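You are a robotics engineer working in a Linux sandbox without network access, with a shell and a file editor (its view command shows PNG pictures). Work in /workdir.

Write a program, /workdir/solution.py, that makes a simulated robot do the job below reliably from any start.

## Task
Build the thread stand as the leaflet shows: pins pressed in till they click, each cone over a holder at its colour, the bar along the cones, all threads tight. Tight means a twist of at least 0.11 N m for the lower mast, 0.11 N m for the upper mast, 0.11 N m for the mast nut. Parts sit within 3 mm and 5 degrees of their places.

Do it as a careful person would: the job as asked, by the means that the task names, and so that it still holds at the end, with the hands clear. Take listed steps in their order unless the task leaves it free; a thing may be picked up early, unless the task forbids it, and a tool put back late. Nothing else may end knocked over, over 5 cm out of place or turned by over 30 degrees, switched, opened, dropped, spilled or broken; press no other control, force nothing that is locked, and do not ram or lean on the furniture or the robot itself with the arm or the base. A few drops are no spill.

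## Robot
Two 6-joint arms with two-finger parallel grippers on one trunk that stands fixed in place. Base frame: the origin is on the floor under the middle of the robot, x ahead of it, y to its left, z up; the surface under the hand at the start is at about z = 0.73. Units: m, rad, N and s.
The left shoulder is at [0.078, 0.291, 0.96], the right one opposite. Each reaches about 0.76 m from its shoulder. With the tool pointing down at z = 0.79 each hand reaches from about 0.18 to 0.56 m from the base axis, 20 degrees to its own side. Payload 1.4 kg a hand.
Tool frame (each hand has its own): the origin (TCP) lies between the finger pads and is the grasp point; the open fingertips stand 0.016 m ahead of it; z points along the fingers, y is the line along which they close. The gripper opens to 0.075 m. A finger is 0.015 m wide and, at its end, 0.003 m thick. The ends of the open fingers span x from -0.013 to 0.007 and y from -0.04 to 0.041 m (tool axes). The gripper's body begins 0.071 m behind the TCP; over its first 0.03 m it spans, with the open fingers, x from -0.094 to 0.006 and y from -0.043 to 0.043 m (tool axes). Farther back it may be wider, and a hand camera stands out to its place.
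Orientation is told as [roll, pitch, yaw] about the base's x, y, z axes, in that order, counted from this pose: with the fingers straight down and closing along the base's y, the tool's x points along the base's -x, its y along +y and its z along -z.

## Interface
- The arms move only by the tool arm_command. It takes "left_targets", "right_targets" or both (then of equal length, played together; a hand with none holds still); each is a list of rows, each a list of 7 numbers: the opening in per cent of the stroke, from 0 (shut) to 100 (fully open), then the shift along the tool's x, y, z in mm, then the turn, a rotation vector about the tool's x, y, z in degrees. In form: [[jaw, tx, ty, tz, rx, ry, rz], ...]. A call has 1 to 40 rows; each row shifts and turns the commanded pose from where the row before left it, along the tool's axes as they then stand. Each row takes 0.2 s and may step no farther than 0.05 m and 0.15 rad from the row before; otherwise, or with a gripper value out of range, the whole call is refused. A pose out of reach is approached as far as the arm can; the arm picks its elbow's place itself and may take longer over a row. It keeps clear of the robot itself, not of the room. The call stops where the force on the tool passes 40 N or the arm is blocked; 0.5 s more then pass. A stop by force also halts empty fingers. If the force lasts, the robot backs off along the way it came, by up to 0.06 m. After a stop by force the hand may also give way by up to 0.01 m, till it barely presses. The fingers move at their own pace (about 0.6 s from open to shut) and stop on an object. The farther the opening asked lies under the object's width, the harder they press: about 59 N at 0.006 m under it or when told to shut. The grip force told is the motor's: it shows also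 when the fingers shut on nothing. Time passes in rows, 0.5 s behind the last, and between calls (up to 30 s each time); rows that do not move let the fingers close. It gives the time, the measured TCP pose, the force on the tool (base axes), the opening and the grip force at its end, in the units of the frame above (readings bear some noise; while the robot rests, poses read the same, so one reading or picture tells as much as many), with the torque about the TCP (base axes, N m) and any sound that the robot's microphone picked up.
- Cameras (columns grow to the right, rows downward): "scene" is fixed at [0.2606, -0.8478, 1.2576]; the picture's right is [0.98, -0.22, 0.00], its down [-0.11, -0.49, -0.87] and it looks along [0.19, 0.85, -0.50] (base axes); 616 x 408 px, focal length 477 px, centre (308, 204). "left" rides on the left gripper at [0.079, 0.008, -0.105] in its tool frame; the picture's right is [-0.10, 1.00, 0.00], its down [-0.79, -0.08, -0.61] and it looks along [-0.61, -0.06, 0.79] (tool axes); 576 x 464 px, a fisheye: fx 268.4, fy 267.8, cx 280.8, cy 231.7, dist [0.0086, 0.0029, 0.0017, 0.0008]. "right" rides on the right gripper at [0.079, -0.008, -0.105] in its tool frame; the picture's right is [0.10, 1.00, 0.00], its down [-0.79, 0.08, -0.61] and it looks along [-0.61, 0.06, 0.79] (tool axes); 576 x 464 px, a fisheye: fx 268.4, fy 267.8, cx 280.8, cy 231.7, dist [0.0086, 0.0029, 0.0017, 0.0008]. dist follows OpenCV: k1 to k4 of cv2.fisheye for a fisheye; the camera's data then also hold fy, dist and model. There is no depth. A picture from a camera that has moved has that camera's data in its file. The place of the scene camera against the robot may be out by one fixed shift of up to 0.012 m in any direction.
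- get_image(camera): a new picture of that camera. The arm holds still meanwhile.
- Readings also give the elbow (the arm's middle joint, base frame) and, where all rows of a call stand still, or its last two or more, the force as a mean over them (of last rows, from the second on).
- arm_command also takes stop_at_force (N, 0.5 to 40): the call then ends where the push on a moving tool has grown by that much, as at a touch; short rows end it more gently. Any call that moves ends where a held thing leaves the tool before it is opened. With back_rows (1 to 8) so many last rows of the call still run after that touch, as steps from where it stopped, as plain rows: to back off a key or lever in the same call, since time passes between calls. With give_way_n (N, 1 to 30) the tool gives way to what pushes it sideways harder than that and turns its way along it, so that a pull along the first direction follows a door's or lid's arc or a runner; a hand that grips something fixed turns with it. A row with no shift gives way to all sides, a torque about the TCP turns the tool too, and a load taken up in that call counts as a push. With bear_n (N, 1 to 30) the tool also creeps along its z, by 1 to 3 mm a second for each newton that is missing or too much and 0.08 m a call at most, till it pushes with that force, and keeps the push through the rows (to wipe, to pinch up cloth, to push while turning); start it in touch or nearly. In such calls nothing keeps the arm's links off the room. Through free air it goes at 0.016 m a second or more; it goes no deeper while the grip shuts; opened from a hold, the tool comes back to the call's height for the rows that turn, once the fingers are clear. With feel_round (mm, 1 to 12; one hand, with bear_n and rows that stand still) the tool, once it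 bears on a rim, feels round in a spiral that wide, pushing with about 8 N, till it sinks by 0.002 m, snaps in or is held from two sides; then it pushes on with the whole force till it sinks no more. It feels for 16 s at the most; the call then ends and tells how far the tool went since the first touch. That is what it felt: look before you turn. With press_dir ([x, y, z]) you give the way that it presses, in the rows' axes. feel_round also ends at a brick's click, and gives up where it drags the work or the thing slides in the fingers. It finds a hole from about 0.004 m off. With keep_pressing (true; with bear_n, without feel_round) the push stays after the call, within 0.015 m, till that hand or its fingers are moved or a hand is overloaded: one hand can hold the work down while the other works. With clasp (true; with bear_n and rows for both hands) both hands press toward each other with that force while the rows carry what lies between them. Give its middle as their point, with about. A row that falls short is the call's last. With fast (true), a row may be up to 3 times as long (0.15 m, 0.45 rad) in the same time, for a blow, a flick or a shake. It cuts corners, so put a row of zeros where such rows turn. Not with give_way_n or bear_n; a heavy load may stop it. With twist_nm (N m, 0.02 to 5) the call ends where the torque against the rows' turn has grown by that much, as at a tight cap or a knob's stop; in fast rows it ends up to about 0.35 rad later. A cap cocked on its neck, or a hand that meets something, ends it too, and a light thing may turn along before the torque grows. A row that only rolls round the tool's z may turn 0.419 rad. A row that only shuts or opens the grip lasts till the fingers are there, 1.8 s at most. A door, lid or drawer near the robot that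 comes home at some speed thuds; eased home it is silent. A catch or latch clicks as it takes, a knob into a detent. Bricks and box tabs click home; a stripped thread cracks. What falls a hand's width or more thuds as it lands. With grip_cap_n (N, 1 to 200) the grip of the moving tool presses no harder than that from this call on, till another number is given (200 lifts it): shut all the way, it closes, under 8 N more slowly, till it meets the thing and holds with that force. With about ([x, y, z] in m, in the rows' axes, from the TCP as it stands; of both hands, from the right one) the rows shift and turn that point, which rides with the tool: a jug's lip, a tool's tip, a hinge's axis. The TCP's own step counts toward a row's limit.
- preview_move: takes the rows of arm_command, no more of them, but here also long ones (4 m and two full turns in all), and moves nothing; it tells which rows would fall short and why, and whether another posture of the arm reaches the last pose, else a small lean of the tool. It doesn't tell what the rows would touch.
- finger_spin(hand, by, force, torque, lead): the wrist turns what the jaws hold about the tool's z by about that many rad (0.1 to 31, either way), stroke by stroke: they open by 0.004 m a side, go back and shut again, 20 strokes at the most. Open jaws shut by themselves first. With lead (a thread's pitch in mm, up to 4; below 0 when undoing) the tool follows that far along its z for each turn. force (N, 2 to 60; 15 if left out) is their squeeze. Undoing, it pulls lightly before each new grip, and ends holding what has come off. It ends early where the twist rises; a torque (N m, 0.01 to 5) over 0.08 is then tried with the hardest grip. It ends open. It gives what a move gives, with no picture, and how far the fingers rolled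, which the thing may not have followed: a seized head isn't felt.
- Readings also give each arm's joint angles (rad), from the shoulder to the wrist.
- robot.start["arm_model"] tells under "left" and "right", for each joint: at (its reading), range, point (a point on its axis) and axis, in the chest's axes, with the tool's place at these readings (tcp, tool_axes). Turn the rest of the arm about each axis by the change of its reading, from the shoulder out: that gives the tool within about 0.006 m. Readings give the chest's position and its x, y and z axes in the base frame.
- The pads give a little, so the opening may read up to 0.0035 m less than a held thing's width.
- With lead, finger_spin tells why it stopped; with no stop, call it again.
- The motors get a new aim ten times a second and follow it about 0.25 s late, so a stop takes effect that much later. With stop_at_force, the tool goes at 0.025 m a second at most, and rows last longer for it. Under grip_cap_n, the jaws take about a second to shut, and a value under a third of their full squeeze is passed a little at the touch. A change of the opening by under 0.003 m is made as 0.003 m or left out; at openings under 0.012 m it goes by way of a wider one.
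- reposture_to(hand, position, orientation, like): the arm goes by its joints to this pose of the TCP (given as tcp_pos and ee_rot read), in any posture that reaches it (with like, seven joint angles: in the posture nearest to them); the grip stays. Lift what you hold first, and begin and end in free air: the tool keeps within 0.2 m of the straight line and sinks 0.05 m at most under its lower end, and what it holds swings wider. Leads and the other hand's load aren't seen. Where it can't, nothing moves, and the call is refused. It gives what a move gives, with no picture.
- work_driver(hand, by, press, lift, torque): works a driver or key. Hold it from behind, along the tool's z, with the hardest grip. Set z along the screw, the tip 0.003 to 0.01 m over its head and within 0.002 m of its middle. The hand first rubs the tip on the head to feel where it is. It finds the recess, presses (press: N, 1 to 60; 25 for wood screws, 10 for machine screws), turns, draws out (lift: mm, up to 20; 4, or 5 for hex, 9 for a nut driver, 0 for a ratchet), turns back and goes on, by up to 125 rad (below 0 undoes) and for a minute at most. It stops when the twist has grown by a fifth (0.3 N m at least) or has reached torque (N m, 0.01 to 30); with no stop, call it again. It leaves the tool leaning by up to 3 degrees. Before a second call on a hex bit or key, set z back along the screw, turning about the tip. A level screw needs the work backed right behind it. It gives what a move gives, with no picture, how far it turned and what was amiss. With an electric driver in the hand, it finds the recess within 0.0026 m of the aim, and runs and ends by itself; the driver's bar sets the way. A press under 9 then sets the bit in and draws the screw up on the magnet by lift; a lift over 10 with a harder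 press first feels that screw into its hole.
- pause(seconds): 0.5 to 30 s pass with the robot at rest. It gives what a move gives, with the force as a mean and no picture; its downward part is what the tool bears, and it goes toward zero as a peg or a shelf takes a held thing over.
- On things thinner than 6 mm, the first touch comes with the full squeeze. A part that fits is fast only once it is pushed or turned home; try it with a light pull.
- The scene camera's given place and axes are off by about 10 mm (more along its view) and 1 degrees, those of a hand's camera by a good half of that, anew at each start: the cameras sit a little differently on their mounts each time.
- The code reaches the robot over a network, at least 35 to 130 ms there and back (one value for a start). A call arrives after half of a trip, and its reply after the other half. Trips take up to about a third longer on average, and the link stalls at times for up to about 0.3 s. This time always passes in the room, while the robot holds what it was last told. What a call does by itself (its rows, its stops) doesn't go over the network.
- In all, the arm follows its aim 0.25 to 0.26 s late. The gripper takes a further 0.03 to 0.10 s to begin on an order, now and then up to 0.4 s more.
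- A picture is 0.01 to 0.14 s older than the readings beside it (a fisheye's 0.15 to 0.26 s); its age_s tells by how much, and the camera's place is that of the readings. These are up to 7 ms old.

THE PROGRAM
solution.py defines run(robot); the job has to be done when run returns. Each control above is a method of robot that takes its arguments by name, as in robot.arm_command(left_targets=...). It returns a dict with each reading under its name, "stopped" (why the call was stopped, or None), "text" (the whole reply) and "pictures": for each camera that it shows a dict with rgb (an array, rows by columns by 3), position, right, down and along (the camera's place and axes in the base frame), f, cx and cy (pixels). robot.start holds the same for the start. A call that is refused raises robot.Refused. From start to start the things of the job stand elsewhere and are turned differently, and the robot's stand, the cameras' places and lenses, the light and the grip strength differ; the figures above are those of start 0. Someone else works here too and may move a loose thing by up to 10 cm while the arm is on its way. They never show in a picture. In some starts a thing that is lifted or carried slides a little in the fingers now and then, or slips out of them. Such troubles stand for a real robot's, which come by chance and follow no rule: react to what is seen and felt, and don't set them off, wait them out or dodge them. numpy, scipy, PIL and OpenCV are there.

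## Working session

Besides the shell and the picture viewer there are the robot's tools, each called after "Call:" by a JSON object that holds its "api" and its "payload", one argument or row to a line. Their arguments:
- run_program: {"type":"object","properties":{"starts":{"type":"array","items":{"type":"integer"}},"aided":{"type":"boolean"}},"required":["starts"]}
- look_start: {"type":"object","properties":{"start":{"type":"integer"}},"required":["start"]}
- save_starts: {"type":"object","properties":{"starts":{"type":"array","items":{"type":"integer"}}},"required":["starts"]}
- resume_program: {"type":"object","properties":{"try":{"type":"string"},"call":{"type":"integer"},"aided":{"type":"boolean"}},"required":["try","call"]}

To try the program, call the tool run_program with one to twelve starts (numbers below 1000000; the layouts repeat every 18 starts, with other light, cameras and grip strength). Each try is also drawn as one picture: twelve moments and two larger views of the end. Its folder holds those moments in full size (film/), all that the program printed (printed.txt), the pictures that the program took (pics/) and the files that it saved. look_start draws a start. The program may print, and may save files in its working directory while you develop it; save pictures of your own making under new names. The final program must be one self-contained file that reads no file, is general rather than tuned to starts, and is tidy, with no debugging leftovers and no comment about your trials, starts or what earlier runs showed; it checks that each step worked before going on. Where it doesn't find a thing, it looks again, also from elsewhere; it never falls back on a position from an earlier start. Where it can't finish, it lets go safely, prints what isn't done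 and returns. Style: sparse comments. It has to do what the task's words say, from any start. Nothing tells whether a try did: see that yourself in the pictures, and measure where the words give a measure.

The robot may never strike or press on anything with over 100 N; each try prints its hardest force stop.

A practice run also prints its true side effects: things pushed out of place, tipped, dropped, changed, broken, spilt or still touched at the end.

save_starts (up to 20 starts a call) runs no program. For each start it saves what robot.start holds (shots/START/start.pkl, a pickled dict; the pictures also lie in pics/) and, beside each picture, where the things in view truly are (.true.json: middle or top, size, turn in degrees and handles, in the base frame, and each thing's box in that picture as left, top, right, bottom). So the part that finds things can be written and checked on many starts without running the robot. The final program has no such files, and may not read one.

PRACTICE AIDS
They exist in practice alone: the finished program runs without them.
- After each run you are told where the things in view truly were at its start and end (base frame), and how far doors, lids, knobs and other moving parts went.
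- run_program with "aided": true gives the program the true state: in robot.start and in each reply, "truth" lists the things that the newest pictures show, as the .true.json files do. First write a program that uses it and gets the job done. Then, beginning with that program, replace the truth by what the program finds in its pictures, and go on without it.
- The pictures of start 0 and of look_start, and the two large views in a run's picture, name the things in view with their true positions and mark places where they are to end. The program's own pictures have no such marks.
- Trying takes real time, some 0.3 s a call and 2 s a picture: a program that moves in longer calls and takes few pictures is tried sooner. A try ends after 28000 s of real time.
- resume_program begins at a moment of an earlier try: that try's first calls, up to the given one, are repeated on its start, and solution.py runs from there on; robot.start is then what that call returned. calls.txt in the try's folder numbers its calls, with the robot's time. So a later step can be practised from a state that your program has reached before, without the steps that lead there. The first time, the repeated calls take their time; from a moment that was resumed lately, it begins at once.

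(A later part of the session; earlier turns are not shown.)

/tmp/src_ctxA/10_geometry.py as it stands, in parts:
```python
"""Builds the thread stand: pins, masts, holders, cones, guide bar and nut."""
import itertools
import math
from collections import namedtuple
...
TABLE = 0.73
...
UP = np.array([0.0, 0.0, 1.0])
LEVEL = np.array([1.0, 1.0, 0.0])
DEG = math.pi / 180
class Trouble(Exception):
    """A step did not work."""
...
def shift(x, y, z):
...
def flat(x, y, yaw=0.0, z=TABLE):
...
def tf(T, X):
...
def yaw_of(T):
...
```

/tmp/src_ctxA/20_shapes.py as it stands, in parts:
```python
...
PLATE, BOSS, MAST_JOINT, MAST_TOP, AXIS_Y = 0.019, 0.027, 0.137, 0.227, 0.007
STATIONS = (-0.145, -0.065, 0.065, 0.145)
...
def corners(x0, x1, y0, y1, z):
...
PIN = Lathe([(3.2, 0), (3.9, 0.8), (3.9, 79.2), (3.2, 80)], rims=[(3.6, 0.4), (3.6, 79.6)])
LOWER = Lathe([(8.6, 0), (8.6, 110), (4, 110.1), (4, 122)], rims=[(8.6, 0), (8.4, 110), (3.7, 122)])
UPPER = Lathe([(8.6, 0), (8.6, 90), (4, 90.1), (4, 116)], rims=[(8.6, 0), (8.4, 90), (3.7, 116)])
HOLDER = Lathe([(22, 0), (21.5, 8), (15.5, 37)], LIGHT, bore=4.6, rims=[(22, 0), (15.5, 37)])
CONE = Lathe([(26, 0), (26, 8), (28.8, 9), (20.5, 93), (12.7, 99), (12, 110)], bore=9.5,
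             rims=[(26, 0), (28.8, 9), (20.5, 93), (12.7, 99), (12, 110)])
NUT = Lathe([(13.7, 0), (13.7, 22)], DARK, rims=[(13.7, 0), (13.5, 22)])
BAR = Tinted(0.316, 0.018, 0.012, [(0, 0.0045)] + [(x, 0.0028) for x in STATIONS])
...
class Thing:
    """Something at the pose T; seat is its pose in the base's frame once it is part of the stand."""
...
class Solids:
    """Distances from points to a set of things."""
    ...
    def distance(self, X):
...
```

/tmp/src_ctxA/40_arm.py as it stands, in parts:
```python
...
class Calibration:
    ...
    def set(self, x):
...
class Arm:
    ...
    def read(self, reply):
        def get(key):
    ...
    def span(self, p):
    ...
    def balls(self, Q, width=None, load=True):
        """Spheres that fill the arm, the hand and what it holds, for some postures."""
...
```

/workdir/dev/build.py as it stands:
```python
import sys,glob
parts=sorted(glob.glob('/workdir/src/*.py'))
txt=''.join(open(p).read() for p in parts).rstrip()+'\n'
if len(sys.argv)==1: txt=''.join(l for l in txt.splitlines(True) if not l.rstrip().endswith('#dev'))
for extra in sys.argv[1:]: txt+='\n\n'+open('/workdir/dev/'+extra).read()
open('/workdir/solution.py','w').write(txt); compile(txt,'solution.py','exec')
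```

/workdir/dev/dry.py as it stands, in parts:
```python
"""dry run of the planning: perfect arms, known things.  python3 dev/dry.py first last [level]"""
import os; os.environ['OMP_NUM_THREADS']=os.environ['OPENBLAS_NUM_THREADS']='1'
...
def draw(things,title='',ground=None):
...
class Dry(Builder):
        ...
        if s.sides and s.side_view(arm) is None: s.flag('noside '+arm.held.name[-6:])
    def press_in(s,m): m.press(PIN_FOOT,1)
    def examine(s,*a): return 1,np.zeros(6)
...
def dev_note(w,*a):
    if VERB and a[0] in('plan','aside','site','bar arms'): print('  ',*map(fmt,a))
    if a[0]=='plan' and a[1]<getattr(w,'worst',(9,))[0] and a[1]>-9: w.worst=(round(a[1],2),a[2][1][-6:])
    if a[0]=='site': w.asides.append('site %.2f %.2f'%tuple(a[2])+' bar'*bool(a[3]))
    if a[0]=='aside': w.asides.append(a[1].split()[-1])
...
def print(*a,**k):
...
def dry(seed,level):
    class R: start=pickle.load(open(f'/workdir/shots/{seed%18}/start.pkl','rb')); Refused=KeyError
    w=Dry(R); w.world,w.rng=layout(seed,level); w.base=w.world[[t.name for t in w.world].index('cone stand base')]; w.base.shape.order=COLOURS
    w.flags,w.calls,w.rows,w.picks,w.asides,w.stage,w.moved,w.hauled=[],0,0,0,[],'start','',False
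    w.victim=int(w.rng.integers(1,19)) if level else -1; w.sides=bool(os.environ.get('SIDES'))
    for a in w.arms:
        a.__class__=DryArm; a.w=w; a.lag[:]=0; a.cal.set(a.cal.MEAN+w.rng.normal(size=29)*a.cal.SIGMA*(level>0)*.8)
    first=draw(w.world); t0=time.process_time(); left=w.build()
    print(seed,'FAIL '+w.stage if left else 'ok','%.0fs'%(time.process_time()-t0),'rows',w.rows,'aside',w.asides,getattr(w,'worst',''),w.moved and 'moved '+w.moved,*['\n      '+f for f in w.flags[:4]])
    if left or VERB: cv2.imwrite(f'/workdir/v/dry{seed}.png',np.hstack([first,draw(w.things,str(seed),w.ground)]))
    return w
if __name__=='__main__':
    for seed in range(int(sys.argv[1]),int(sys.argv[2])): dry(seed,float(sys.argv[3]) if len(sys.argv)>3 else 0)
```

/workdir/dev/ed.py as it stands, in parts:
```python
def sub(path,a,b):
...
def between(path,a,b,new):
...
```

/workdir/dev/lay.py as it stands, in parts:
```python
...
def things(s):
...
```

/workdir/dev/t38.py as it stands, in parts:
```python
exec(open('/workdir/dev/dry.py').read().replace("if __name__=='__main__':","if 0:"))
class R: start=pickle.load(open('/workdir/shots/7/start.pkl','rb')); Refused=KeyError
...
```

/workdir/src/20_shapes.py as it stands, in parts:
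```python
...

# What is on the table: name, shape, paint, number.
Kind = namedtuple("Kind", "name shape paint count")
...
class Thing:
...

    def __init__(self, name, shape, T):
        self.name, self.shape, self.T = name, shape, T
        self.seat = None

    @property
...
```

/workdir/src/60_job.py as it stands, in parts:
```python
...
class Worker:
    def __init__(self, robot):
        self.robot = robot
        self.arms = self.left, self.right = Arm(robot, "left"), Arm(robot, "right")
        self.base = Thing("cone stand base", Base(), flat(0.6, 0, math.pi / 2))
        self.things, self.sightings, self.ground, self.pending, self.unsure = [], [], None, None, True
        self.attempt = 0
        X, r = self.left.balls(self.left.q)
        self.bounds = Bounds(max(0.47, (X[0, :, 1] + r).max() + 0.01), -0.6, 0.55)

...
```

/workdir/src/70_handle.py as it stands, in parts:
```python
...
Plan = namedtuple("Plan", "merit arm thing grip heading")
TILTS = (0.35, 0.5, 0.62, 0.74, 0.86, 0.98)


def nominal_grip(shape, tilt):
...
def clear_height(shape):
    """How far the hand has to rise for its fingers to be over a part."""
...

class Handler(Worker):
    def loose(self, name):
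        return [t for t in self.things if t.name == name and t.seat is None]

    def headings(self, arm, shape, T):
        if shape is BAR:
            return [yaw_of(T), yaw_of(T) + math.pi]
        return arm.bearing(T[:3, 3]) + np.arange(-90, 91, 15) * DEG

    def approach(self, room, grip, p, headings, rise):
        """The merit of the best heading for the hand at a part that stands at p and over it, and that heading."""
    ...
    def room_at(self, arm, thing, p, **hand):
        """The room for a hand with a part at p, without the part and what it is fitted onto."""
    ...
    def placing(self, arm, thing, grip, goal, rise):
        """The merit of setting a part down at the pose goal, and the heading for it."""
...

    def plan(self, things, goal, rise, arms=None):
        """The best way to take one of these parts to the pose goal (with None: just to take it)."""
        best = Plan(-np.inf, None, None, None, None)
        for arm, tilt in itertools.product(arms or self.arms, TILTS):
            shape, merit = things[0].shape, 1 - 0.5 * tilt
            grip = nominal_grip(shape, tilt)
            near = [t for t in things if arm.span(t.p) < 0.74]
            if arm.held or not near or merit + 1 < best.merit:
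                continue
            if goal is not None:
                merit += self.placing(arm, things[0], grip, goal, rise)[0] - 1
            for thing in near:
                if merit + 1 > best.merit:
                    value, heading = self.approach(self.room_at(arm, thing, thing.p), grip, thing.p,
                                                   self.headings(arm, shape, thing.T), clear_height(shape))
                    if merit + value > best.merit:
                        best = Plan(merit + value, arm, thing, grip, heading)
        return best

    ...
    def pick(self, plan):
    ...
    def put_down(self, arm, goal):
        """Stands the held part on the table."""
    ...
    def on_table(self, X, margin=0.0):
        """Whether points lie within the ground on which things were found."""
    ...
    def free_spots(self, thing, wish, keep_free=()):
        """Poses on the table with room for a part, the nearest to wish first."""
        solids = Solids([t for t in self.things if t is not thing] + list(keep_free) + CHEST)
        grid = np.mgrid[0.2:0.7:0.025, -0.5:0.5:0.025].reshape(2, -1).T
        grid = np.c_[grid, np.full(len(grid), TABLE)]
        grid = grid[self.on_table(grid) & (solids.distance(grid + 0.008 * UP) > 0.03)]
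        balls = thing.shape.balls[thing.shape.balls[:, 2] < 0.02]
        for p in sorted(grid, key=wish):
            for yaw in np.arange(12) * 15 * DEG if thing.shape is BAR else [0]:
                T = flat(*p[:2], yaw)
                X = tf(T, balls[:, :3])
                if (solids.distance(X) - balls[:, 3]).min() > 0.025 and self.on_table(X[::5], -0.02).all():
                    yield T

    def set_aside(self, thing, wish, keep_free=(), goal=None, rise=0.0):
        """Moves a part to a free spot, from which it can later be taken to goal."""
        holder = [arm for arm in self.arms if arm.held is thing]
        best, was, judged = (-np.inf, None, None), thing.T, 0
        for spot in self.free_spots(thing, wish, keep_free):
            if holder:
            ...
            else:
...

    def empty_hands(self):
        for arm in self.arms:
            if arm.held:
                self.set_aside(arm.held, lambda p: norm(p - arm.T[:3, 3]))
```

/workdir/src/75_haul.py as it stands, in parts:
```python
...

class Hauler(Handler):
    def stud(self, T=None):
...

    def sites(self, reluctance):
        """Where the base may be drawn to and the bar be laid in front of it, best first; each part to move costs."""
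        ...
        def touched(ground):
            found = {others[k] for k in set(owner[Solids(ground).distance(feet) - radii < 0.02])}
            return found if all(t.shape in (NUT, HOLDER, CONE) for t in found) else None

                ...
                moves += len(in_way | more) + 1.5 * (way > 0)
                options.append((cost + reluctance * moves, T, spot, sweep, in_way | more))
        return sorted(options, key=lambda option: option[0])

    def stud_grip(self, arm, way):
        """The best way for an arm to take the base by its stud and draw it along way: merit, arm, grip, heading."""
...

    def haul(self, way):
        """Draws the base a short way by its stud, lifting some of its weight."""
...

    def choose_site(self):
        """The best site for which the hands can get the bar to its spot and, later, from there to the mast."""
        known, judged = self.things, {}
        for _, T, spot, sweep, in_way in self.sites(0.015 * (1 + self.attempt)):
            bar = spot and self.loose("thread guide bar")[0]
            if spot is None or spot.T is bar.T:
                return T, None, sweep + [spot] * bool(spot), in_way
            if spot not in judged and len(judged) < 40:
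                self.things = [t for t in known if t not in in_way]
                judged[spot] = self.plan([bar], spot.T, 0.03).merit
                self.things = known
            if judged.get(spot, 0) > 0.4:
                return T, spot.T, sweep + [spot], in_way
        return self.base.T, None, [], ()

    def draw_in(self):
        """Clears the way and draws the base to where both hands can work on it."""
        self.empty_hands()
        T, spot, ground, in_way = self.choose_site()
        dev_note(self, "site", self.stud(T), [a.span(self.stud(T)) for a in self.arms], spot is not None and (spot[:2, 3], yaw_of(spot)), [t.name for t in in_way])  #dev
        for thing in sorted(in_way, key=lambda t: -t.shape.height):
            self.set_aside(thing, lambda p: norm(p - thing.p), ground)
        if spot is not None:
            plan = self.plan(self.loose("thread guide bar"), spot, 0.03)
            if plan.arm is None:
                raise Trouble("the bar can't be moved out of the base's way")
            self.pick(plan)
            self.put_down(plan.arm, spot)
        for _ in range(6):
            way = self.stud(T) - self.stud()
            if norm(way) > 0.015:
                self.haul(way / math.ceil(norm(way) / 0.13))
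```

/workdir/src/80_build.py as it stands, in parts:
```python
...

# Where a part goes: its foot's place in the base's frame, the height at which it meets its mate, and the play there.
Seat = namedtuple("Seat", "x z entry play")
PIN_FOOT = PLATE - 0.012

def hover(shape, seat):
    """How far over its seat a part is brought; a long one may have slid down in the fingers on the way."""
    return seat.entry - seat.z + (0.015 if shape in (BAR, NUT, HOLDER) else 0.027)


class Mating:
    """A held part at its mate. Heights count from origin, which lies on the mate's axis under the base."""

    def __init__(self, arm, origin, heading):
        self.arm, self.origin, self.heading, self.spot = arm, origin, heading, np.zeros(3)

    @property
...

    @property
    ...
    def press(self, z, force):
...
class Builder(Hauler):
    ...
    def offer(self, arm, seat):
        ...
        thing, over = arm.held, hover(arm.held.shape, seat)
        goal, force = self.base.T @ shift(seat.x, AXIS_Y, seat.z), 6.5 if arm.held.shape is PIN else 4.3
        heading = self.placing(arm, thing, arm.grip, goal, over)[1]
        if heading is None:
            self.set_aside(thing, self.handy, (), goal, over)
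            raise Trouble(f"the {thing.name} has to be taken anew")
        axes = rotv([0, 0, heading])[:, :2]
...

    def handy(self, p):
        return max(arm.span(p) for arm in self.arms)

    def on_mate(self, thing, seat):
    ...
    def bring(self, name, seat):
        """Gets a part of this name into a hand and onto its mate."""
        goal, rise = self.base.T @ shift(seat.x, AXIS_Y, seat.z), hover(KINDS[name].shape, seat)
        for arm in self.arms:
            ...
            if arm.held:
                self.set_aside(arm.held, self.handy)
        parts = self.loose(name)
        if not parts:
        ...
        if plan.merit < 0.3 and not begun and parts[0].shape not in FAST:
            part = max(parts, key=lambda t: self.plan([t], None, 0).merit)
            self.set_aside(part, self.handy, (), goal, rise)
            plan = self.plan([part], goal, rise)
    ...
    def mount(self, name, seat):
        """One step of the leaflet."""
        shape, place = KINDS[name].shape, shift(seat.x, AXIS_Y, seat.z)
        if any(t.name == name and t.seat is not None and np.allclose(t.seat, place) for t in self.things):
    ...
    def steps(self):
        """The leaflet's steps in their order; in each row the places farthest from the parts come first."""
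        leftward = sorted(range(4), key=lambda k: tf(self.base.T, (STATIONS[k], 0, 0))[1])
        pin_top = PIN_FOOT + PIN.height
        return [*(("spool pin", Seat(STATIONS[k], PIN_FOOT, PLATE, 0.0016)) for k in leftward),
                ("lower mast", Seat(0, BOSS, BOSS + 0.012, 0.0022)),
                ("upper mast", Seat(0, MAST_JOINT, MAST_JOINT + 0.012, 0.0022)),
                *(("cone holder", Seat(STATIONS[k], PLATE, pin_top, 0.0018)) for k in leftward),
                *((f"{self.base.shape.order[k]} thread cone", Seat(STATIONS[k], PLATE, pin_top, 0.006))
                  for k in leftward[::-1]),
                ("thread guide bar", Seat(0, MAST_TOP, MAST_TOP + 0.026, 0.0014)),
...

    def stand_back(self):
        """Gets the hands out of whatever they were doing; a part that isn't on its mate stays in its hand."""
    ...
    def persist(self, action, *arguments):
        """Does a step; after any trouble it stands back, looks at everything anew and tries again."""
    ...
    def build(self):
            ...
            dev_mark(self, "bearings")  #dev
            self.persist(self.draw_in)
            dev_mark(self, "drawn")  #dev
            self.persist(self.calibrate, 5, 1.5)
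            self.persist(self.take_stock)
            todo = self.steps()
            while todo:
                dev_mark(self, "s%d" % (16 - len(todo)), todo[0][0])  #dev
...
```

```bash
cd /workdir; python3 - <<'E'
exec(open('dev/ed.py').read())
# seats table
between('src/80_build.py','# Where a part goes:','class Mating:','')
sub('src/20_shapes.py','''# What is on the table:''','''# Where parts go, in the leaflet's order: the foot's place in the base's frame, the height at which the part
# meets its mate, and the play there.
Seat = namedtuple("Seat", "x z entry play")
SEATS = {PIN: [Seat(x, PLATE - 0.012, PLATE, 0.0016) for x in STATIONS],
         LOWER: [Seat(0, BOSS, BOSS + 0.012, 0.0022)],
         UPPER: [Seat(0, MAST_JOINT, MAST_JOINT + 0.012, 0.0022)],
         HOLDER: [Seat(x, PLATE, PLATE + 0.068, 0.0018) for x in STATIONS],
         CONE: [Seat(x, PLATE, PLATE + 0.068, 0.006) for x in STATIONS],
         BAR: [Seat(0, MAST_TOP, MAST_TOP + 0.026, 0.0014)],
         NUT: [Seat(0, MAST_TOP + 0.012, MAST_TOP + 0.026, 0.0022)]}

# What is on the table:''')
sub('src/70_handle.py','''TILTS = (0.35, 0.5, 0.62, 0.74, 0.86, 0.98)
''','''TILTS = (0.35, 0.5, 0.62, 0.74, 0.86, 0.98)
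LOW_TILTS = (0.17, 0, -0.15, -0.3, -0.45)
''')
sub('src/70_handle.py','''class Handler(Worker):
''','''def hover(shape, seat):
    """How far over its seat a part is brought; a long one may have slid down in the fingers on the way."""
    return seat.entry - seat.z + (0.015 if shape in (BAR, NUT, HOLDER) else 0.027)


def seated(base, seat):
    return base @ shift(seat.x, AXIS_Y, seat.z)


class Handler(Worker):
''')
sub('src/70_handle.py','''    def plan(self, things, goal, rise, arms=None):''','''    def plan(self, things, goal=None, rise=0.03):''')
sub('src/70_handle.py','''itertools.product(arms or self.arms, TILTS):
            shape, merit = things[0].shape, 1 - 0.5 * tilt
''','''itertools.product(self.arms, TILTS + LOW_TILTS):
            shape, merit = things[0].shape, 1 - 0.5 * tilt if tilt in TILTS else 0.45 + 0.3 * tilt
''')
between('src/70_handle.py','    def set_aside(','    def empty_hands','''    def prospect(self, thing, spot, seat=None):
        """The merit of taking a part from the pose spot to its seat, with the stand as it will be by then."""
        known, was, held = self.things, thing.T, [arm.held for arm in self.arms]
        site, earlier = self.base.T if self.site is None else self.site, list(SEATS)[:list(SEATS).index(thing.shape)]
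        self.things = [t for t in known if t is not self.base and t.shape not in earlier]
        self.things += [Thing("base", self.base.shape, site)]
        self.things += [Thing("part", shape, seated(site, s), np.eye(4)) for shape in earlier for s in SEATS[shape]]
        thing.T, self.left.held, self.right.held = spot, None, None
        if seat or thing.shape in (BAR, NUT):
            seat = seat or SEATS[thing.shape][0]
            merit = self.plan([thing], seated(site, seat), hover(thing.shape, seat)).merit
        else:
            merit = self.plan([thing]).merit - 0.2
        self.things, thing.T, (self.left.held, self.right.held) = known, was, held
        return merit

    def set_aside(self, thing, wish, keep_free=(), seat=None):
        """Moves a part to a free spot near wish from which it can later be taken to its seat."""
        holder = [arm for arm in self.arms if arm.held is thing]
        if not holder and self.plan([thing]).arm is None:
            raise Trouble(f"the {thing.name} is out of reach")
        best, judged = (-np.inf, None, None), []
        for spot in self.free_spots(thing, wish, keep_free):
            ends = tf(spot, np.outer((-1, 1), (thing.shape.radius, 0, 0)))
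            if any(norm(ends - other, axis=1).max() < 0.04 for other in judged):
                continue
            judged.append(ends)
            if holder:
                there = Plan(self.placing(holder[0], thing, holder[0].grip, spot, 0.03)[0], holder[0], thing, None, None)
            else:
                there = self.plan([thing], spot)
            if there.merit + 0.6 > best[0]:
                best = max(best, (min(self.prospect(thing, spot, seat), there.merit + 0.6), there, spot), key=lambda b: b[0])
            if best[0] > 1.3 - 0.03 * len(judged) or len(judged) > 80:
                break
        merit, there, spot = best
        dev_note(self, "aside", thing.name, merit, len(judged), spot is not None and (spot[:3, 3], yaw_of(spot), there.arm.name))  #dev
        if spot is None:
            raise Trouble(f"there is no free spot for the {thing.name}")
        if not holder:
            self.pick(there)
        self.put_down(there.arm, spot)

''')
sub('src/70_handle.py','for p in sorted(grid, key=wish):','for p in grid[np.argsort(norm((grid - wish)[:, :2], axis=1))]:')
sub('src/70_handle.py','self.set_aside(arm.held, lambda p: norm(p - arm.T[:3, 3]))','self.set_aside(arm.held, arm.T[:3, 3])')
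sub('src/20_shapes.py','''    def __init__(self, name, shape, T):
        self.name, self.shape, self.T = name, shape, T
        self.seat = None
''','''    def __init__(self, name, shape, T, seat=None):
        self.name, self.shape, self.T, self.seat = name, shape, T, seat
''')
sub('src/60_job.py','self.attempt = 0','self.attempt, self.site = 0, None')
sub('src/75_haul.py','''found = {others[k] for k in set(owner[Solids(ground).distance(feet) - radii < 0.02])}
            return found if all(t.shape in (NUT, HOLDER, CONE) for t in found) else None''','''found = set(owner[Solids(ground).distance(feet) - radii < 0.02])
            return found if all(others[k].shape in (NUT, HOLDER, CONE) for k in found) else None''')
sub('src/75_haul.py','T, spot, sweep, in_way | more))','T, spot, sweep, [others[k] for k in in_way | more]))')
between('src/75_haul.py','    def choose_site(',None,'''    def choose_site(self):
        """The best site for which the parts in the way can be taken and the bar can be got to its spot."""
        known, moves, takes = self.things, {}, {}
        for _, T, spot, sweep, in_way in self.sites(0.015 * (1 + self.attempt)):
            takes.update({t: self.plan([t]).merit for t in in_way if t not in takes})
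            if any(takes[t] < 0.3 for t in in_way):
                continue
            bar = spot and self.loose("thread guide bar")[0]
            if spot is None or spot.T is bar.T:
                return T, None, sweep + [spot] * bool(spot), in_way
            if spot not in moves and len(moves) < 40:
                self.things = [t for t in known if t not in in_way]
                moves[spot] = self.plan([bar], spot.T).merit
                self.things = known
            if moves.get(spot, 0) > 0.4:
                return T, spot.T, sweep + [spot], in_way
        return self.base.T, None, [], ()

    def draw_in(self):
        """Clears the way and draws the base to where both hands can work on it."""
        self.empty_hands()
        self.site, spot, ground, in_way = self.choose_site()
        dev_note(self, "site", self.stud(self.site), [a.span(self.stud(self.site)) for a in self.arms], spot is not None and (spot[:2, 3], yaw_of(spot)), [t.name for t in in_way])  #dev
        for thing in sorted(in_way, key=lambda t: -t.shape.height):
            self.set_aside(thing, thing.p, ground)
        if spot is not None:
            plan = self.plan(self.loose("thread guide bar"), spot)
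            if plan.arm is None:
                raise Trouble("the bar can't be moved out of the base's way")
            self.pick(plan)
            self.put_down(plan.arm, spot)
        for _ in range(6):
            way = self.stud(self.site) - self.stud()
            if norm(way) > 0.015:
                self.haul(way / math.ceil(norm(way) / 0.13))

    def look_ahead(self):
        """Moves the parts that the stand would shut off by the time they are needed."""
        self.site = None
        for thing in [t for t in self.things if t.shape in (HOLDER, CONE, BAR, NUT) and t.seat is None]:
            later = self.prospect(thing, thing.T)
            if later < 0.4 and self.plan([thing]).merit > later + 0.7:
                self.set_aside(thing, thing.p)
''')
sub('src/80_build.py','''            self.set_aside(thing, self.handy, (), goal, over)
''','''            self.set_aside(thing, self.handy(), seat=seat)
''')
sub('src/80_build.py','''    def handy(self, p):
        return max(arm.span(p) for arm in self.arms)
''','''    def handy(self):
        return self.stud() - (0.15, 0, 0)
''')
sub('src/80_build.py','''                self.set_aside(arm.held, self.handy)
''','''                self.set_aside(arm.held, self.handy())
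''')
sub('src/80_build.py','''self.plan([t], None, 0).merit)
            self.set_aside(part, self.handy, (), goal, rise)''','''self.plan([t]).merit)
            self.set_aside(part, (part.p + self.handy()) / 2, seat=seat)''')
sub('src/80_build.py','goal, force = self.base.T @ shift(seat.x, AXIS_Y, seat.z), 6.5','goal, force = seated(self.base.T, seat), 6.5')
sub('src/80_build.py','goal, rise = self.base.T @ shift(seat.x, AXIS_Y, seat.z), hover','goal, rise = seated(self.base.T, seat), hover')
sub('src/80_build.py','KINDS[name].shape, shift(seat.x, AXIS_Y, seat.z)','KINDS[name].shape, seated(np.eye(4), seat)')
between('src/80_build.py','        leftward = sorted(','    def stand_back','''        leftward = sorted(range(4), key=lambda k: tf(self.base.T, (STATIONS[k], 0, 0))[1])
        return [*(("spool pin", SEATS[PIN][k]) for k in leftward),
                ("lower mast", SEATS[LOWER][0]), ("upper mast", SEATS[UPPER][0]),
                *(("cone holder", SEATS[HOLDER][k]) for k in leftward),
                *((f"{self.base.shape.order[k]} thread cone", SEATS[CONE][k]) for k in leftward[::-1]),
                ("thread guide bar", SEATS[BAR][0]), ("mast nut", SEATS[NUT][0])]

''')
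sub('src/80_build.py','''            self.persist(self.take_stock)
''','''            self.persist(self.take_stock)
            self.persist(self.look_ahead)
''')
sub('dev/dry.py','m.press(PIN_FOOT,1)','m.press(PLATE-.012,1)')
sub('dev/dry.py',"w.worst=(round(a[1],2),","w.worst=(round(float(a[1]),2),")
sub('dev/dry.py',"*['\\n      '+f for f in w.flags[:4]])","*['\\n      '+f for f in w.flags[:4]],flush=True)")
E
cat > dev/dry2.sh <<'E'
#!/bin/bash
# dry2.sh first last level
m=$(( ($1+$2)/2 )); cd /workdir
timeout ${T:-540} python3 dev/dry.py $1 $m $3 > /tmp/d1.txt 2>&1 &
timeout ${T:-540} python3 dev/dry.py $m $2 $3 > /tmp/d2.txt 2>&1; wait; cat /tmp/d1.txt /tmp/d2.txt | sed "s/'//g; s/rows [0-9]* aside//"
E
chmod +x dev/dry2.sh; dev/dry2.sh 0 18 0
```

```text
0 ok 20s  [site 0.53 0.44 bar, nut] (1.26, d cone) 
1 ok 15s  [site 0.54 0.52 bar] (1.39, de bar) 
2 ok 19s  [site 0.53 0.43 bar, holder, holder] (1.33, de bar) 
3 ok 16s  [site 0.52 0.49 bar] (1.21, de bar) 
4 ok 19s  [site 0.61 0.52 bar, holder, cone] (1.21, de bar) 
5 ok 27s  [site 0.54 0.51 bar, cone, holder, nut, cone] (1.01, holder) 
6 ok 18s  [site 0.50 0.46 bar, holder, holder] (1.18, d cone) 
7 ok 30s  [site 0.48 0.49 bar, holder, cone, cone] (0.82, holder) 
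8 ok 19s  [site 0.53 0.47 bar, holder, nut] (1.45, st nut) 
9 ok 24s  [site 0.48 0.49 bar, cone, holder, nut] (1.14, st nut) 
10 FAIL drawn 22s  [site 0.65 0.54, nut, bar, bar, bar, bar, bar, bar]   
      drawn: there is no free spot for the thread guide bar @set_aside<look_ahead<persist
11 ok 22s  [site 0.53 0.45 bar, cone, holder, holder, nut, holder] (1.19, d cone) 
12 ok 22s  [site 0.49 0.49, cone] (1.35, de bar) 
13 ok 18s  [site 0.56 0.46 bar, holder] (1.18, d cone) 
14 ok 19s  [site 0.56 0.47 bar, holder, nut] (1.23, st nut) 
15 ok 20s  [site 0.49 0.52 bar, holder, nut] (0.89, holder) 
16 ok 18s  [site 0.49 0.49 bar] (1.24, de bar) 
17 FAIL drawn 15s  [site 0.59 0.57, bar, bar, bar, bar, bar, bar]   
      drawn: there is no free spot for the thread guide bar @set_aside<look_ahead<persist
```

```bash
cd /workdir; cat > dev/t39.py <<'E'
import sys; seed=int(sys.argv[1]); level=float(sys.argv[2]) if len(sys.argv)>2 else 0
exec(open('/workdir/dev/dry.py').read().replace("if __name__=='__main__':","if 0:"))
np.set_printoptions(legacy='1.25')
def di(s):
    O=s.sites(.015); print(len(O))
    for o in O[:400:50]: print('%.3f'%o[0],o[1][:2,3],o[2].p,round(yaw_of(o[2].T),2),[t.name for t in o[4]])
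    bar=s.loose('thread guide bar')[0]; print(bar.p,yaw_of(bar.T))
    for arm in s.arms:
        print(arm.name,[round(s.approach(s.room_at(arm,bar,bar.p),nominal_grip(BAR,t),bar.p,s.headings(arm,BAR,bar.T),clear_height(BAR))[0],2) for t in TILTS+LOW_TILTS])
        print(arm.name,[round(s.placing(arm,bar,nominal_grip(BAR,t),O[0][2].T,.03)[0],2) for t in TILTS+LOW_TILTS])
    cv2.imwrite(f'/workdir/v/dry{seed}.png',draw(s.things,str(seed),s.ground)); raise SystemExit
Dry.draw_in=di
dry(seed,level)
E
for s in 10 17; do python3 dev/t39.py $s; done; python3 dev/show.py v/m.png 2 1 v/dry10.png v/dry17.png
```

```text
10331
0.324 [ 0.56 -0.1 ] [ 0.44 -0.08  0.73] -1.59 ['mast nut']
0.340 [ 0.56 -0.1 ] [0.4  0.08 0.73] 1.57 ['mast nut']
0.341 [ 0.56 -0.1 ] [ 0.41 -0.12  0.73] 1.4 ['mast nut']
0.349 [ 0.56 -0.09] [0.41 0.   0.73] 1.92 ['mast nut']
0.350 [ 0.56 -0.09] [ 0.4  -0.1   0.73] 1.4 ['mast nut']
0.354 [ 0.56 -0.1 ] [0.35 0.   0.73] 1.4 ['mast nut', 'cone holder']
0.355 [ 0.56 -0.1 ] [ 0.34 -0.04  0.73] 1.4 ['mast nut', 'cone holder']
0.355 [ 0.56 -0.1 ] [0.41 0.06 0.73] 1.75 ['mast nut', 'cone holder']
[ 0.44 -0.08  0.73] -1.5882496193148399
left [0.69, 0.72, 0.7, -inf, -inf, -inf, 0.57, -inf, -inf, -inf, -inf]
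left [0.69, 0.72, 0.7, -inf, -inf, -inf, 0.56, -inf, -inf, -inf, -inf]
right [0.65, 0.68, 0.72, 0.49, 0.15, -inf, 0.64, 0.67, 0.71, 0.77, 0.84]
right [0.65, 0.68, 0.72, 0.49, 0.15, -inf, 0.64, 0.67, 0.71, 0.77, 0.84]
334
0.326 [ 0.55 -0.02] [ 0.43 -0.07  0.73] -1.68 []
0.343 [ 0.55 -0.02] [ 0.41 -0.1   0.73] 1.4 []
0.358 [ 0.55 -0.02] [ 0.4  -0.06  0.73] 1.92 ['cone holder']
0.372 [ 0.55 -0.02] [ 0.38 -0.04  0.73] 1.75 ['cone holder', 'cone holder']
0.373 [ 0.55 -0.02] [ 0.32 -0.1   0.73] 1.75 ['mast nut', 'cone holder']
0.387 [ 0.55 -0.02] [0.34 0.04 0.73] 1.57 ['mast nut', 'cone holder', 'cone holder']
0.388 [ 0.55 -0.02] [ 0.37 -0.12  0.73] 1.75 ['mast nut', 'blue thread cone', 'cone holder']
[ 0.43 -0.07  0.73] -1.6755160819145565
left [0.67, 0.7, 0.74, 0.79, 0.57, -inf, 0.66, -inf, -inf, -inf, -inf]
left [0.67, 0.7, 0.74, 0.79, 0.57, -inf, 0.66, -inf, -inf, -inf, -inf]
right [0.67, 0.7, 0.74, 0.79, 0.86, -inf, 0.66, 0.68, 0.73, 0.79, 0.84]
right [0.67, 0.7, 0.74, 0.79, 0.86, -inf, 0.66, 0.68, 0.73, 0.79, 0.83]
```

View /workdir/v/m.png

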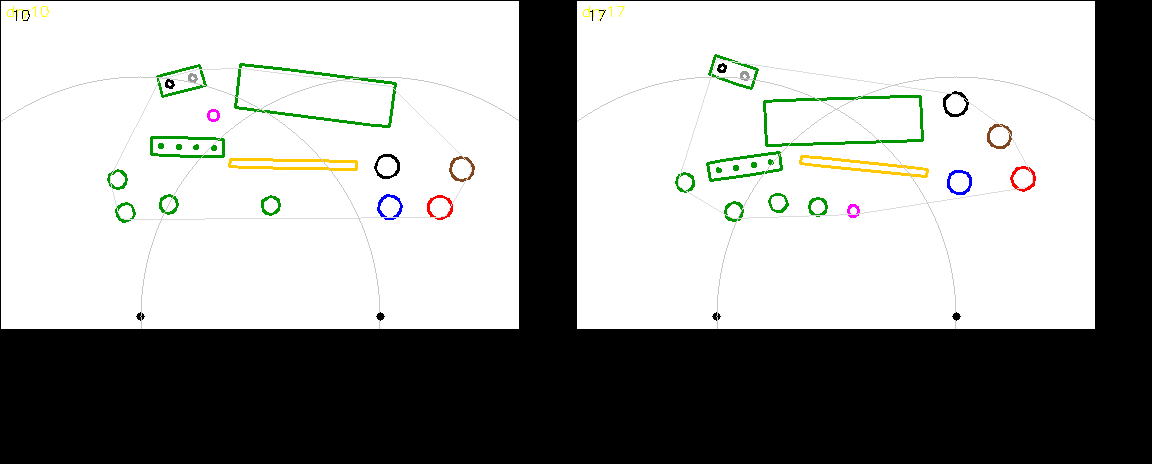

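```bash
cd /workdir; python3 - <<'E'
exec(open('dev/ed.py').read())
between('src/75_haul.py','class Hauler(Handler):','    def stud_grip(','''Site = namedtuple("Site", "cost legs sweep bar in_way")


class Hauler(Handler):
    def stud(self, T=None):
        return tf(self.base.T if T is None else T, (0, AXIS_Y, BOSS))

    def bar_spots(self):
        """Where the bar is, and where else it might lie in front of the base, with the cost of moving it there."""
        for bar in self.loose("thread guide bar"):
            yield 0, bar
            for x, y, yaw in itertools.product(np.arange(0.26, 0.5, 0.015), np.arange(-8, 8) * 0.02, range(70, 111, 10)):
                spot = Thing(bar.name, BAR, flat(x, y, yaw * DEG))
                if self.on_table(tf(spot.T, BAR.core / 2), -0.005).all() and self.on_table(tf(spot.T, BAR.core), -0.03).all():
                    yield 1 + abs(y) + 0.003 * abs(yaw - 90), spot

    def ways_in(self):
        """Ways to draw the base nearer, straight or sideways first: their legs and the ground that they sweep."""
        start = self.base.T
        yield [], [self.base]
        for x, y in itertools.product(np.arange(0.43, start[0, 3], 0.01), np.arange(-16, 13) * 0.01):
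            T = flat(x, y, yaw_of(start))
            if self.on_table(tf(T, corners(-0.18, 0.18, -0.04, 0.04, 0)), -0.01).all():
                for legs in [[T]] + [[flat(start[0, 3], y, yaw_of(start)), T]] * int(abs(y - start[1, 3]) > 0.03):
                    yield legs, [Thing("way", self.base.shape, a + s * (b - a)) for a, b in zip([start] + legs, legs)
                                 for s in np.linspace(0.15, 1, 6 // len(legs))]

    def sites(self, reluctance):
        """Places for the base and the bar, best first; each move that they take costs."""
        others = [t for t in self.things if t is not self.base and t.shape is not BAR]
        owner = np.repeat(np.arange(len(others)), [len(t.shape.balls) for t in others])
        feet = np.vstack([tf(t.T, t.shape.balls[:, :3]) for t in others]) * LEVEL + (TABLE + 0.01) * UP
        radii = np.hstack([t.shape.balls[:, 3] for t in others])
        margin = np.minimum(0.02, Solids([self.base]).distance(feet) - radii - 0.002)
        fixed = {k for k, t in enumerate(others) if t.shape not in (NUT, HOLDER, CONE)}

        def touched(ground, margin):
            return set(owner[Solids(ground).distance(feet) - radii < margin])

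        spots = [(moves, spot, touched([spot], 0.02) if moves else set()) for moves, spot in self.bar_spots()]
        spots = [spot for spot in spots if not spot[2] & fixed]
        along = np.outer(np.linspace(-0.15, 0.15, 11), (1, 0, 0)) + 0.01 * UP
        X = np.array([tf(spot.T, along) for _, spot, _ in spots]).reshape(-1, len(along), 3)
        options = []
        for legs, sweep in self.ways_in():
            in_way, stud = touched(sweep, margin), self.stud(sweep[-1].T)
            if in_way & fixed:
                continue
            left, right = (arm.span(stud) for arm in self.arms)
            cost = max(left - 0.48, 0) + max(right - 0.5, 0) + 3 * max(left - 0.53, 0) + 0.02 * norm(stud - self.stud())
            gaps = Solids(sweep).distance(X)
            free = np.flatnonzero((gaps.min(1) > 0.028) & (gaps[:, 3:8].min(1) > 0.045))
            for moves, spot, more in [spots[k] for k in free] if spots else [(0, None, set())]:
                moves += len(in_way | more) + 1.5 * len(legs)
                options.append(Site(cost + reluctance * moves, legs, sweep, spot, [others[k] for k in in_way | more]))
        return sorted(options, key=lambda site: site.cost)

''')
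between('src/75_haul.py','    def choose_site(','    def look_ahead','''    def choose_site(self):
        """The best site for which the parts in the way can be taken and the bar can be got to its spot."""
        known, merits = self.things, {}
        for site in self.sites(0.015 * (1 + self.attempt)):
            merits.update({t: self.plan([t]).merit for t in site.in_way if t not in merits})
            if any(merits[t] < 0.3 for t in site.in_way):
                continue
            if site.bar is None or site.bar in known:
                return site._replace(sweep=site.sweep + [site.bar] * bool(site.bar), bar=None)
            if site.bar not in merits and len(merits) < 60:
                self.things = [t for t in known if t not in site.in_way]
                merits[site.bar] = self.plan(self.loose(site.bar.name), site.bar.T).merit
                self.things = known
            if merits.get(site.bar, 0) > 0.4:
                return site._replace(sweep=site.sweep + [site.bar])
        return Site(0, [], [], None, [])

    def draw_in(self):
        """Clears the way and draws the base to where both hands can work on it."""
        self.empty_hands()
        _, legs, ground, spot, in_way = self.choose_site()
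        self.site = legs[-1] if legs else None
        dev_note(self, "site", [T[:2, 3] for T in legs], [a.span(self.stud(self.site)) for a in self.arms], spot is not None and (spot.p, yaw_of(spot.T)), [t.name for t in in_way])  #dev
        for thing in sorted(in_way, key=lambda t: -t.shape.height):
            self.set_aside(thing, thing.p, ground)
        if spot:
            plan = self.plan(self.loose(spot.name), spot.T)
            if plan.arm is None:
                raise Trouble("the bar can't be moved out of the base's way")
            self.pick(plan)
            self.put_down(plan.arm, spot.T)
        for T, _ in itertools.product(legs, range(4)):
            way = self.stud(T) - self.stud()
            if norm(way) > 0.015:
                self.haul(way / math.ceil(norm(way) / 0.13))

''')
sub('src/80_build.py','''            self.persist(self.draw_in)
''','''            with contextlib.suppress(Trouble):
                self.persist(self.draw_in)
''')
sub('src/80_build.py','''            self.persist(self.look_ahead)
''','''            with contextlib.suppress(Trouble):
                self.persist(self.look_ahead)
''')
sub('src/10_geometry.py','import itertools\n','import contextlib\nimport itertools\n')
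sub('dev/dry.py',"+' bar'*bool(a[3]))","+' bar'*bool(a[3])+' legs %d'%len(a[1]))")
E
dev/dry2.sh 0 18 0
```

```text
0 ok 21s  [site 0.53 0.44 bar legs 1, nut] (1.26, d cone) 
1 ok 18s  [site 0.53 0.44 bar legs 1, cone, holder] (1.35, d cone) 
2 ok 19s  [site 0.53 0.43 bar legs 1, holder, holder] (1.33, de bar) 
3 ok 17s  [site 0.52 0.49 bar legs 1] (1.21, de bar) 
4 ok 16s  [site 0.58 0.57 bar legs 1, holder, cone] (1.03, de bar) 
5 ok 29s  [site 0.53 0.49 bar legs 1, cone, holder, holder, nut, cone] (1.35, holder) 
6 ok 20s  [site 0.50 0.46 bar legs 1, holder, holder] (1.18, d cone) 
7 ok 31s  [site 0.48 0.49 bar legs 1, holder, cone, cone] (0.82, holder) 
8 ok 19s  [site 0.53 0.47 bar legs 1, holder, nut] (1.45, st nut) 
9 ok 27s  [site 0.48 0.49 bar legs 1, cone, holder, nut] (1.14, st nut) 
10 ok 19s  [site 0.57 0.41 bar legs 1, cone, cone, holder] (1.25, st nut) 
11 ok 24s  [site 0.53 0.45 bar legs 1, cone, holder, holder, nut, holder] (1.19, d cone) 
12 ok 18s  [site 0.49 0.49 legs 0, cone] (1.35, de bar) 
13 ok 22s  [site 0.54 0.43 bar legs 1, holder, holder, nut, holder] (1.34, de bar) 
14 ok 21s  [site 0.55 0.45 bar legs 1, cone, holder, holder, nut] (1.22, d cone) 
15 ok 23s  [site 0.49 0.52 bar legs 1, holder, nut] (0.89, holder) 
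16 ok 22s  [site 0.49 0.49 bar legs 1] (1.24, de bar) 
17 ok 21s  [site 0.54 0.44 bar legs 2, cone, cone, holder, holder, nut, holder] (1.35, de bar) 
```

```bash
cd /workdir
python3 dev/build.py aid.py
```

```text
(no output)
```

Call:
{"api": "run_program", "payload": {
  "starts": [125,115],
  "aided": true
}}

```text
start 125: the program ran to its end; ended at 1688 s after 819 calls; force stops 0; side effects: none; picture: runs/036_start125/film.png
truly, at the start (base frame, m): cone stand base middle [0.548, -0.019, 0.749], turned -88.0 degrees; cone holder middle [0.394, 0.377, 0.748], turned 52.0 degrees; brown thread cone middle [0.509, -0.409, 0.785], turned 96.0 degrees; cone holder middle [0.321, 0.255, 0.748], turned -73.0 degrees; blue thread cone middle [0.394, -0.309, 0.785], turned -55.0 degrees; cone holder middle [0.343, 0.144, 0.748], turned 63.0 degrees; black thread cone middle [0.589, -0.299, 0.785], turned 112.0 degrees; cone holder middle [0.332, 0.045, 0.748], turned 104.0 degrees; red thread cone middle [0.403, -0.468, 0.785], turned 135.0 degrees; thread guide bar middle [0.434, -0.07, 0.736], turned -96.0 degrees; spool pin middle [0.424, 0.293, 0.776], turned 8.0 degrees; spool pin middle [0.431, 0.25, 0.776], turned 8.0 degrees; spool pin middle [0.437, 0.206, 0.776], turned 8.0 degrees; spool pin middle [0.444, 0.163, 0.776], turned 8.0 degrees; lower mast middle [0.679, 0.285, 0.807], turned -19.0 degrees; upper mast middle [0.66, 0.228, 0.804], turned -19.0 degrees
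truly, at the end (base frame, m): cone stand base middle [0.435, -0.079, 0.749], turned -85.0 degrees; brown thread cone middle [0.429, 0.067, 0.804], turned 154.0 degrees; blue thread cone middle [0.436, -0.014, 0.804], turned -1.0 degrees; black thread cone middle [0.447, -0.142, 0.804], turned -169.0 degrees; red thread cone middle [0.454, -0.222, 0.804], turned -158.0 degrees; thread guide bar middle [0.442, -0.079, 0.963], turned -85.0 degrees; lower mast middle [0.442, -0.078, 0.818], turned -58.0 degrees; upper mast middle [0.442, -0.078, 0.925], turned -49.0 degrees; mast nut middle [0.442, -0.078, 0.98], turned -32.0 degrees; pin block middle [0.427, 0.226, 0.744], turned -82.0 degrees
Trouble: the spool pin isn't in sight.
The thread stand is built.

start 115: the program ran to its end; ended at 1626 s after 766 calls; force stops 0; side effects: none; picture: runs/036_start115/film.png
truly, at the start (base frame, m): cone stand base middle [0.499, 0.046, 0.749], turned 73.0 degrees; cone holder middle [0.258, 0.542, 0.748], turned 57.0 degrees; brown thread cone middle [0.381, -0.371, 0.785], turned 13.0 degrees; cone holder middle [0.219, 0.373, 0.748], turned 176.0 degrees; blue thread cone middle [0.232, -0.232, 0.785], turned -157.0 degrees; cone holder middle [0.22, 0.246, 0.748], turned 67.0 degrees; black thread cone middle [0.482, -0.239, 0.785], turned -35.0 degrees; cone holder middle [0.244, 0.16, 0.748], turned 22.0 degrees; red thread cone middle [0.219, -0.387, 0.785], turned -118.0 degrees; thread guide bar middle [0.341, -0.014, 0.736], turned -91.0 degrees; spool pin middle [0.308, 0.412, 0.776], turned -5.0 degrees; spool pin middle [0.304, 0.368, 0.776], turned -5.0 degrees; spool pin middle [0.3, 0.324, 0.776], turned -5.0 degrees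; spool pin middle [0.295, 0.281, 0.776], turned -5.0 degrees; lower mast middle [0.437, 0.441, 0.807], turned -32.0 degrees; upper mast middle [0.405, 0.39, 0.804], turned -32.0 degrees
truly, at the end (base frame, m): cone stand base middle [0.452, 0.029, 0.749], turned 74.0 degrees; brown thread cone middle [0.406, -0.11, 0.804], turned 54.0 degrees; blue thread cone middle [0.43, -0.031, 0.804], turned -23.0 degrees; black thread cone middle [0.464, 0.092, 0.804], turned -85.0 degrees; red thread cone middle [0.486, 0.168, 0.804], turned -42.0 degrees; thread guide bar middle [0.445, 0.03, 0.963], turned -104.0 degrees; lower mast middle [0.446, 0.03, 0.818], turned -88.0 degrees; upper mast middle [0.446, 0.03, 0.925], turned -80.0 degrees; mast nut middle [0.446, 0.03, 0.98], turned -95.0 degrees; pin block middle [0.302, 0.347, 0.744], turned -95.0 degrees; peg board middle [0.418, 0.415, 0.744], turned -122.0 degrees; teal coat button middle [0.511, -0.629, 0.742], turned 82.0 degrees
The thread stand is built.
```

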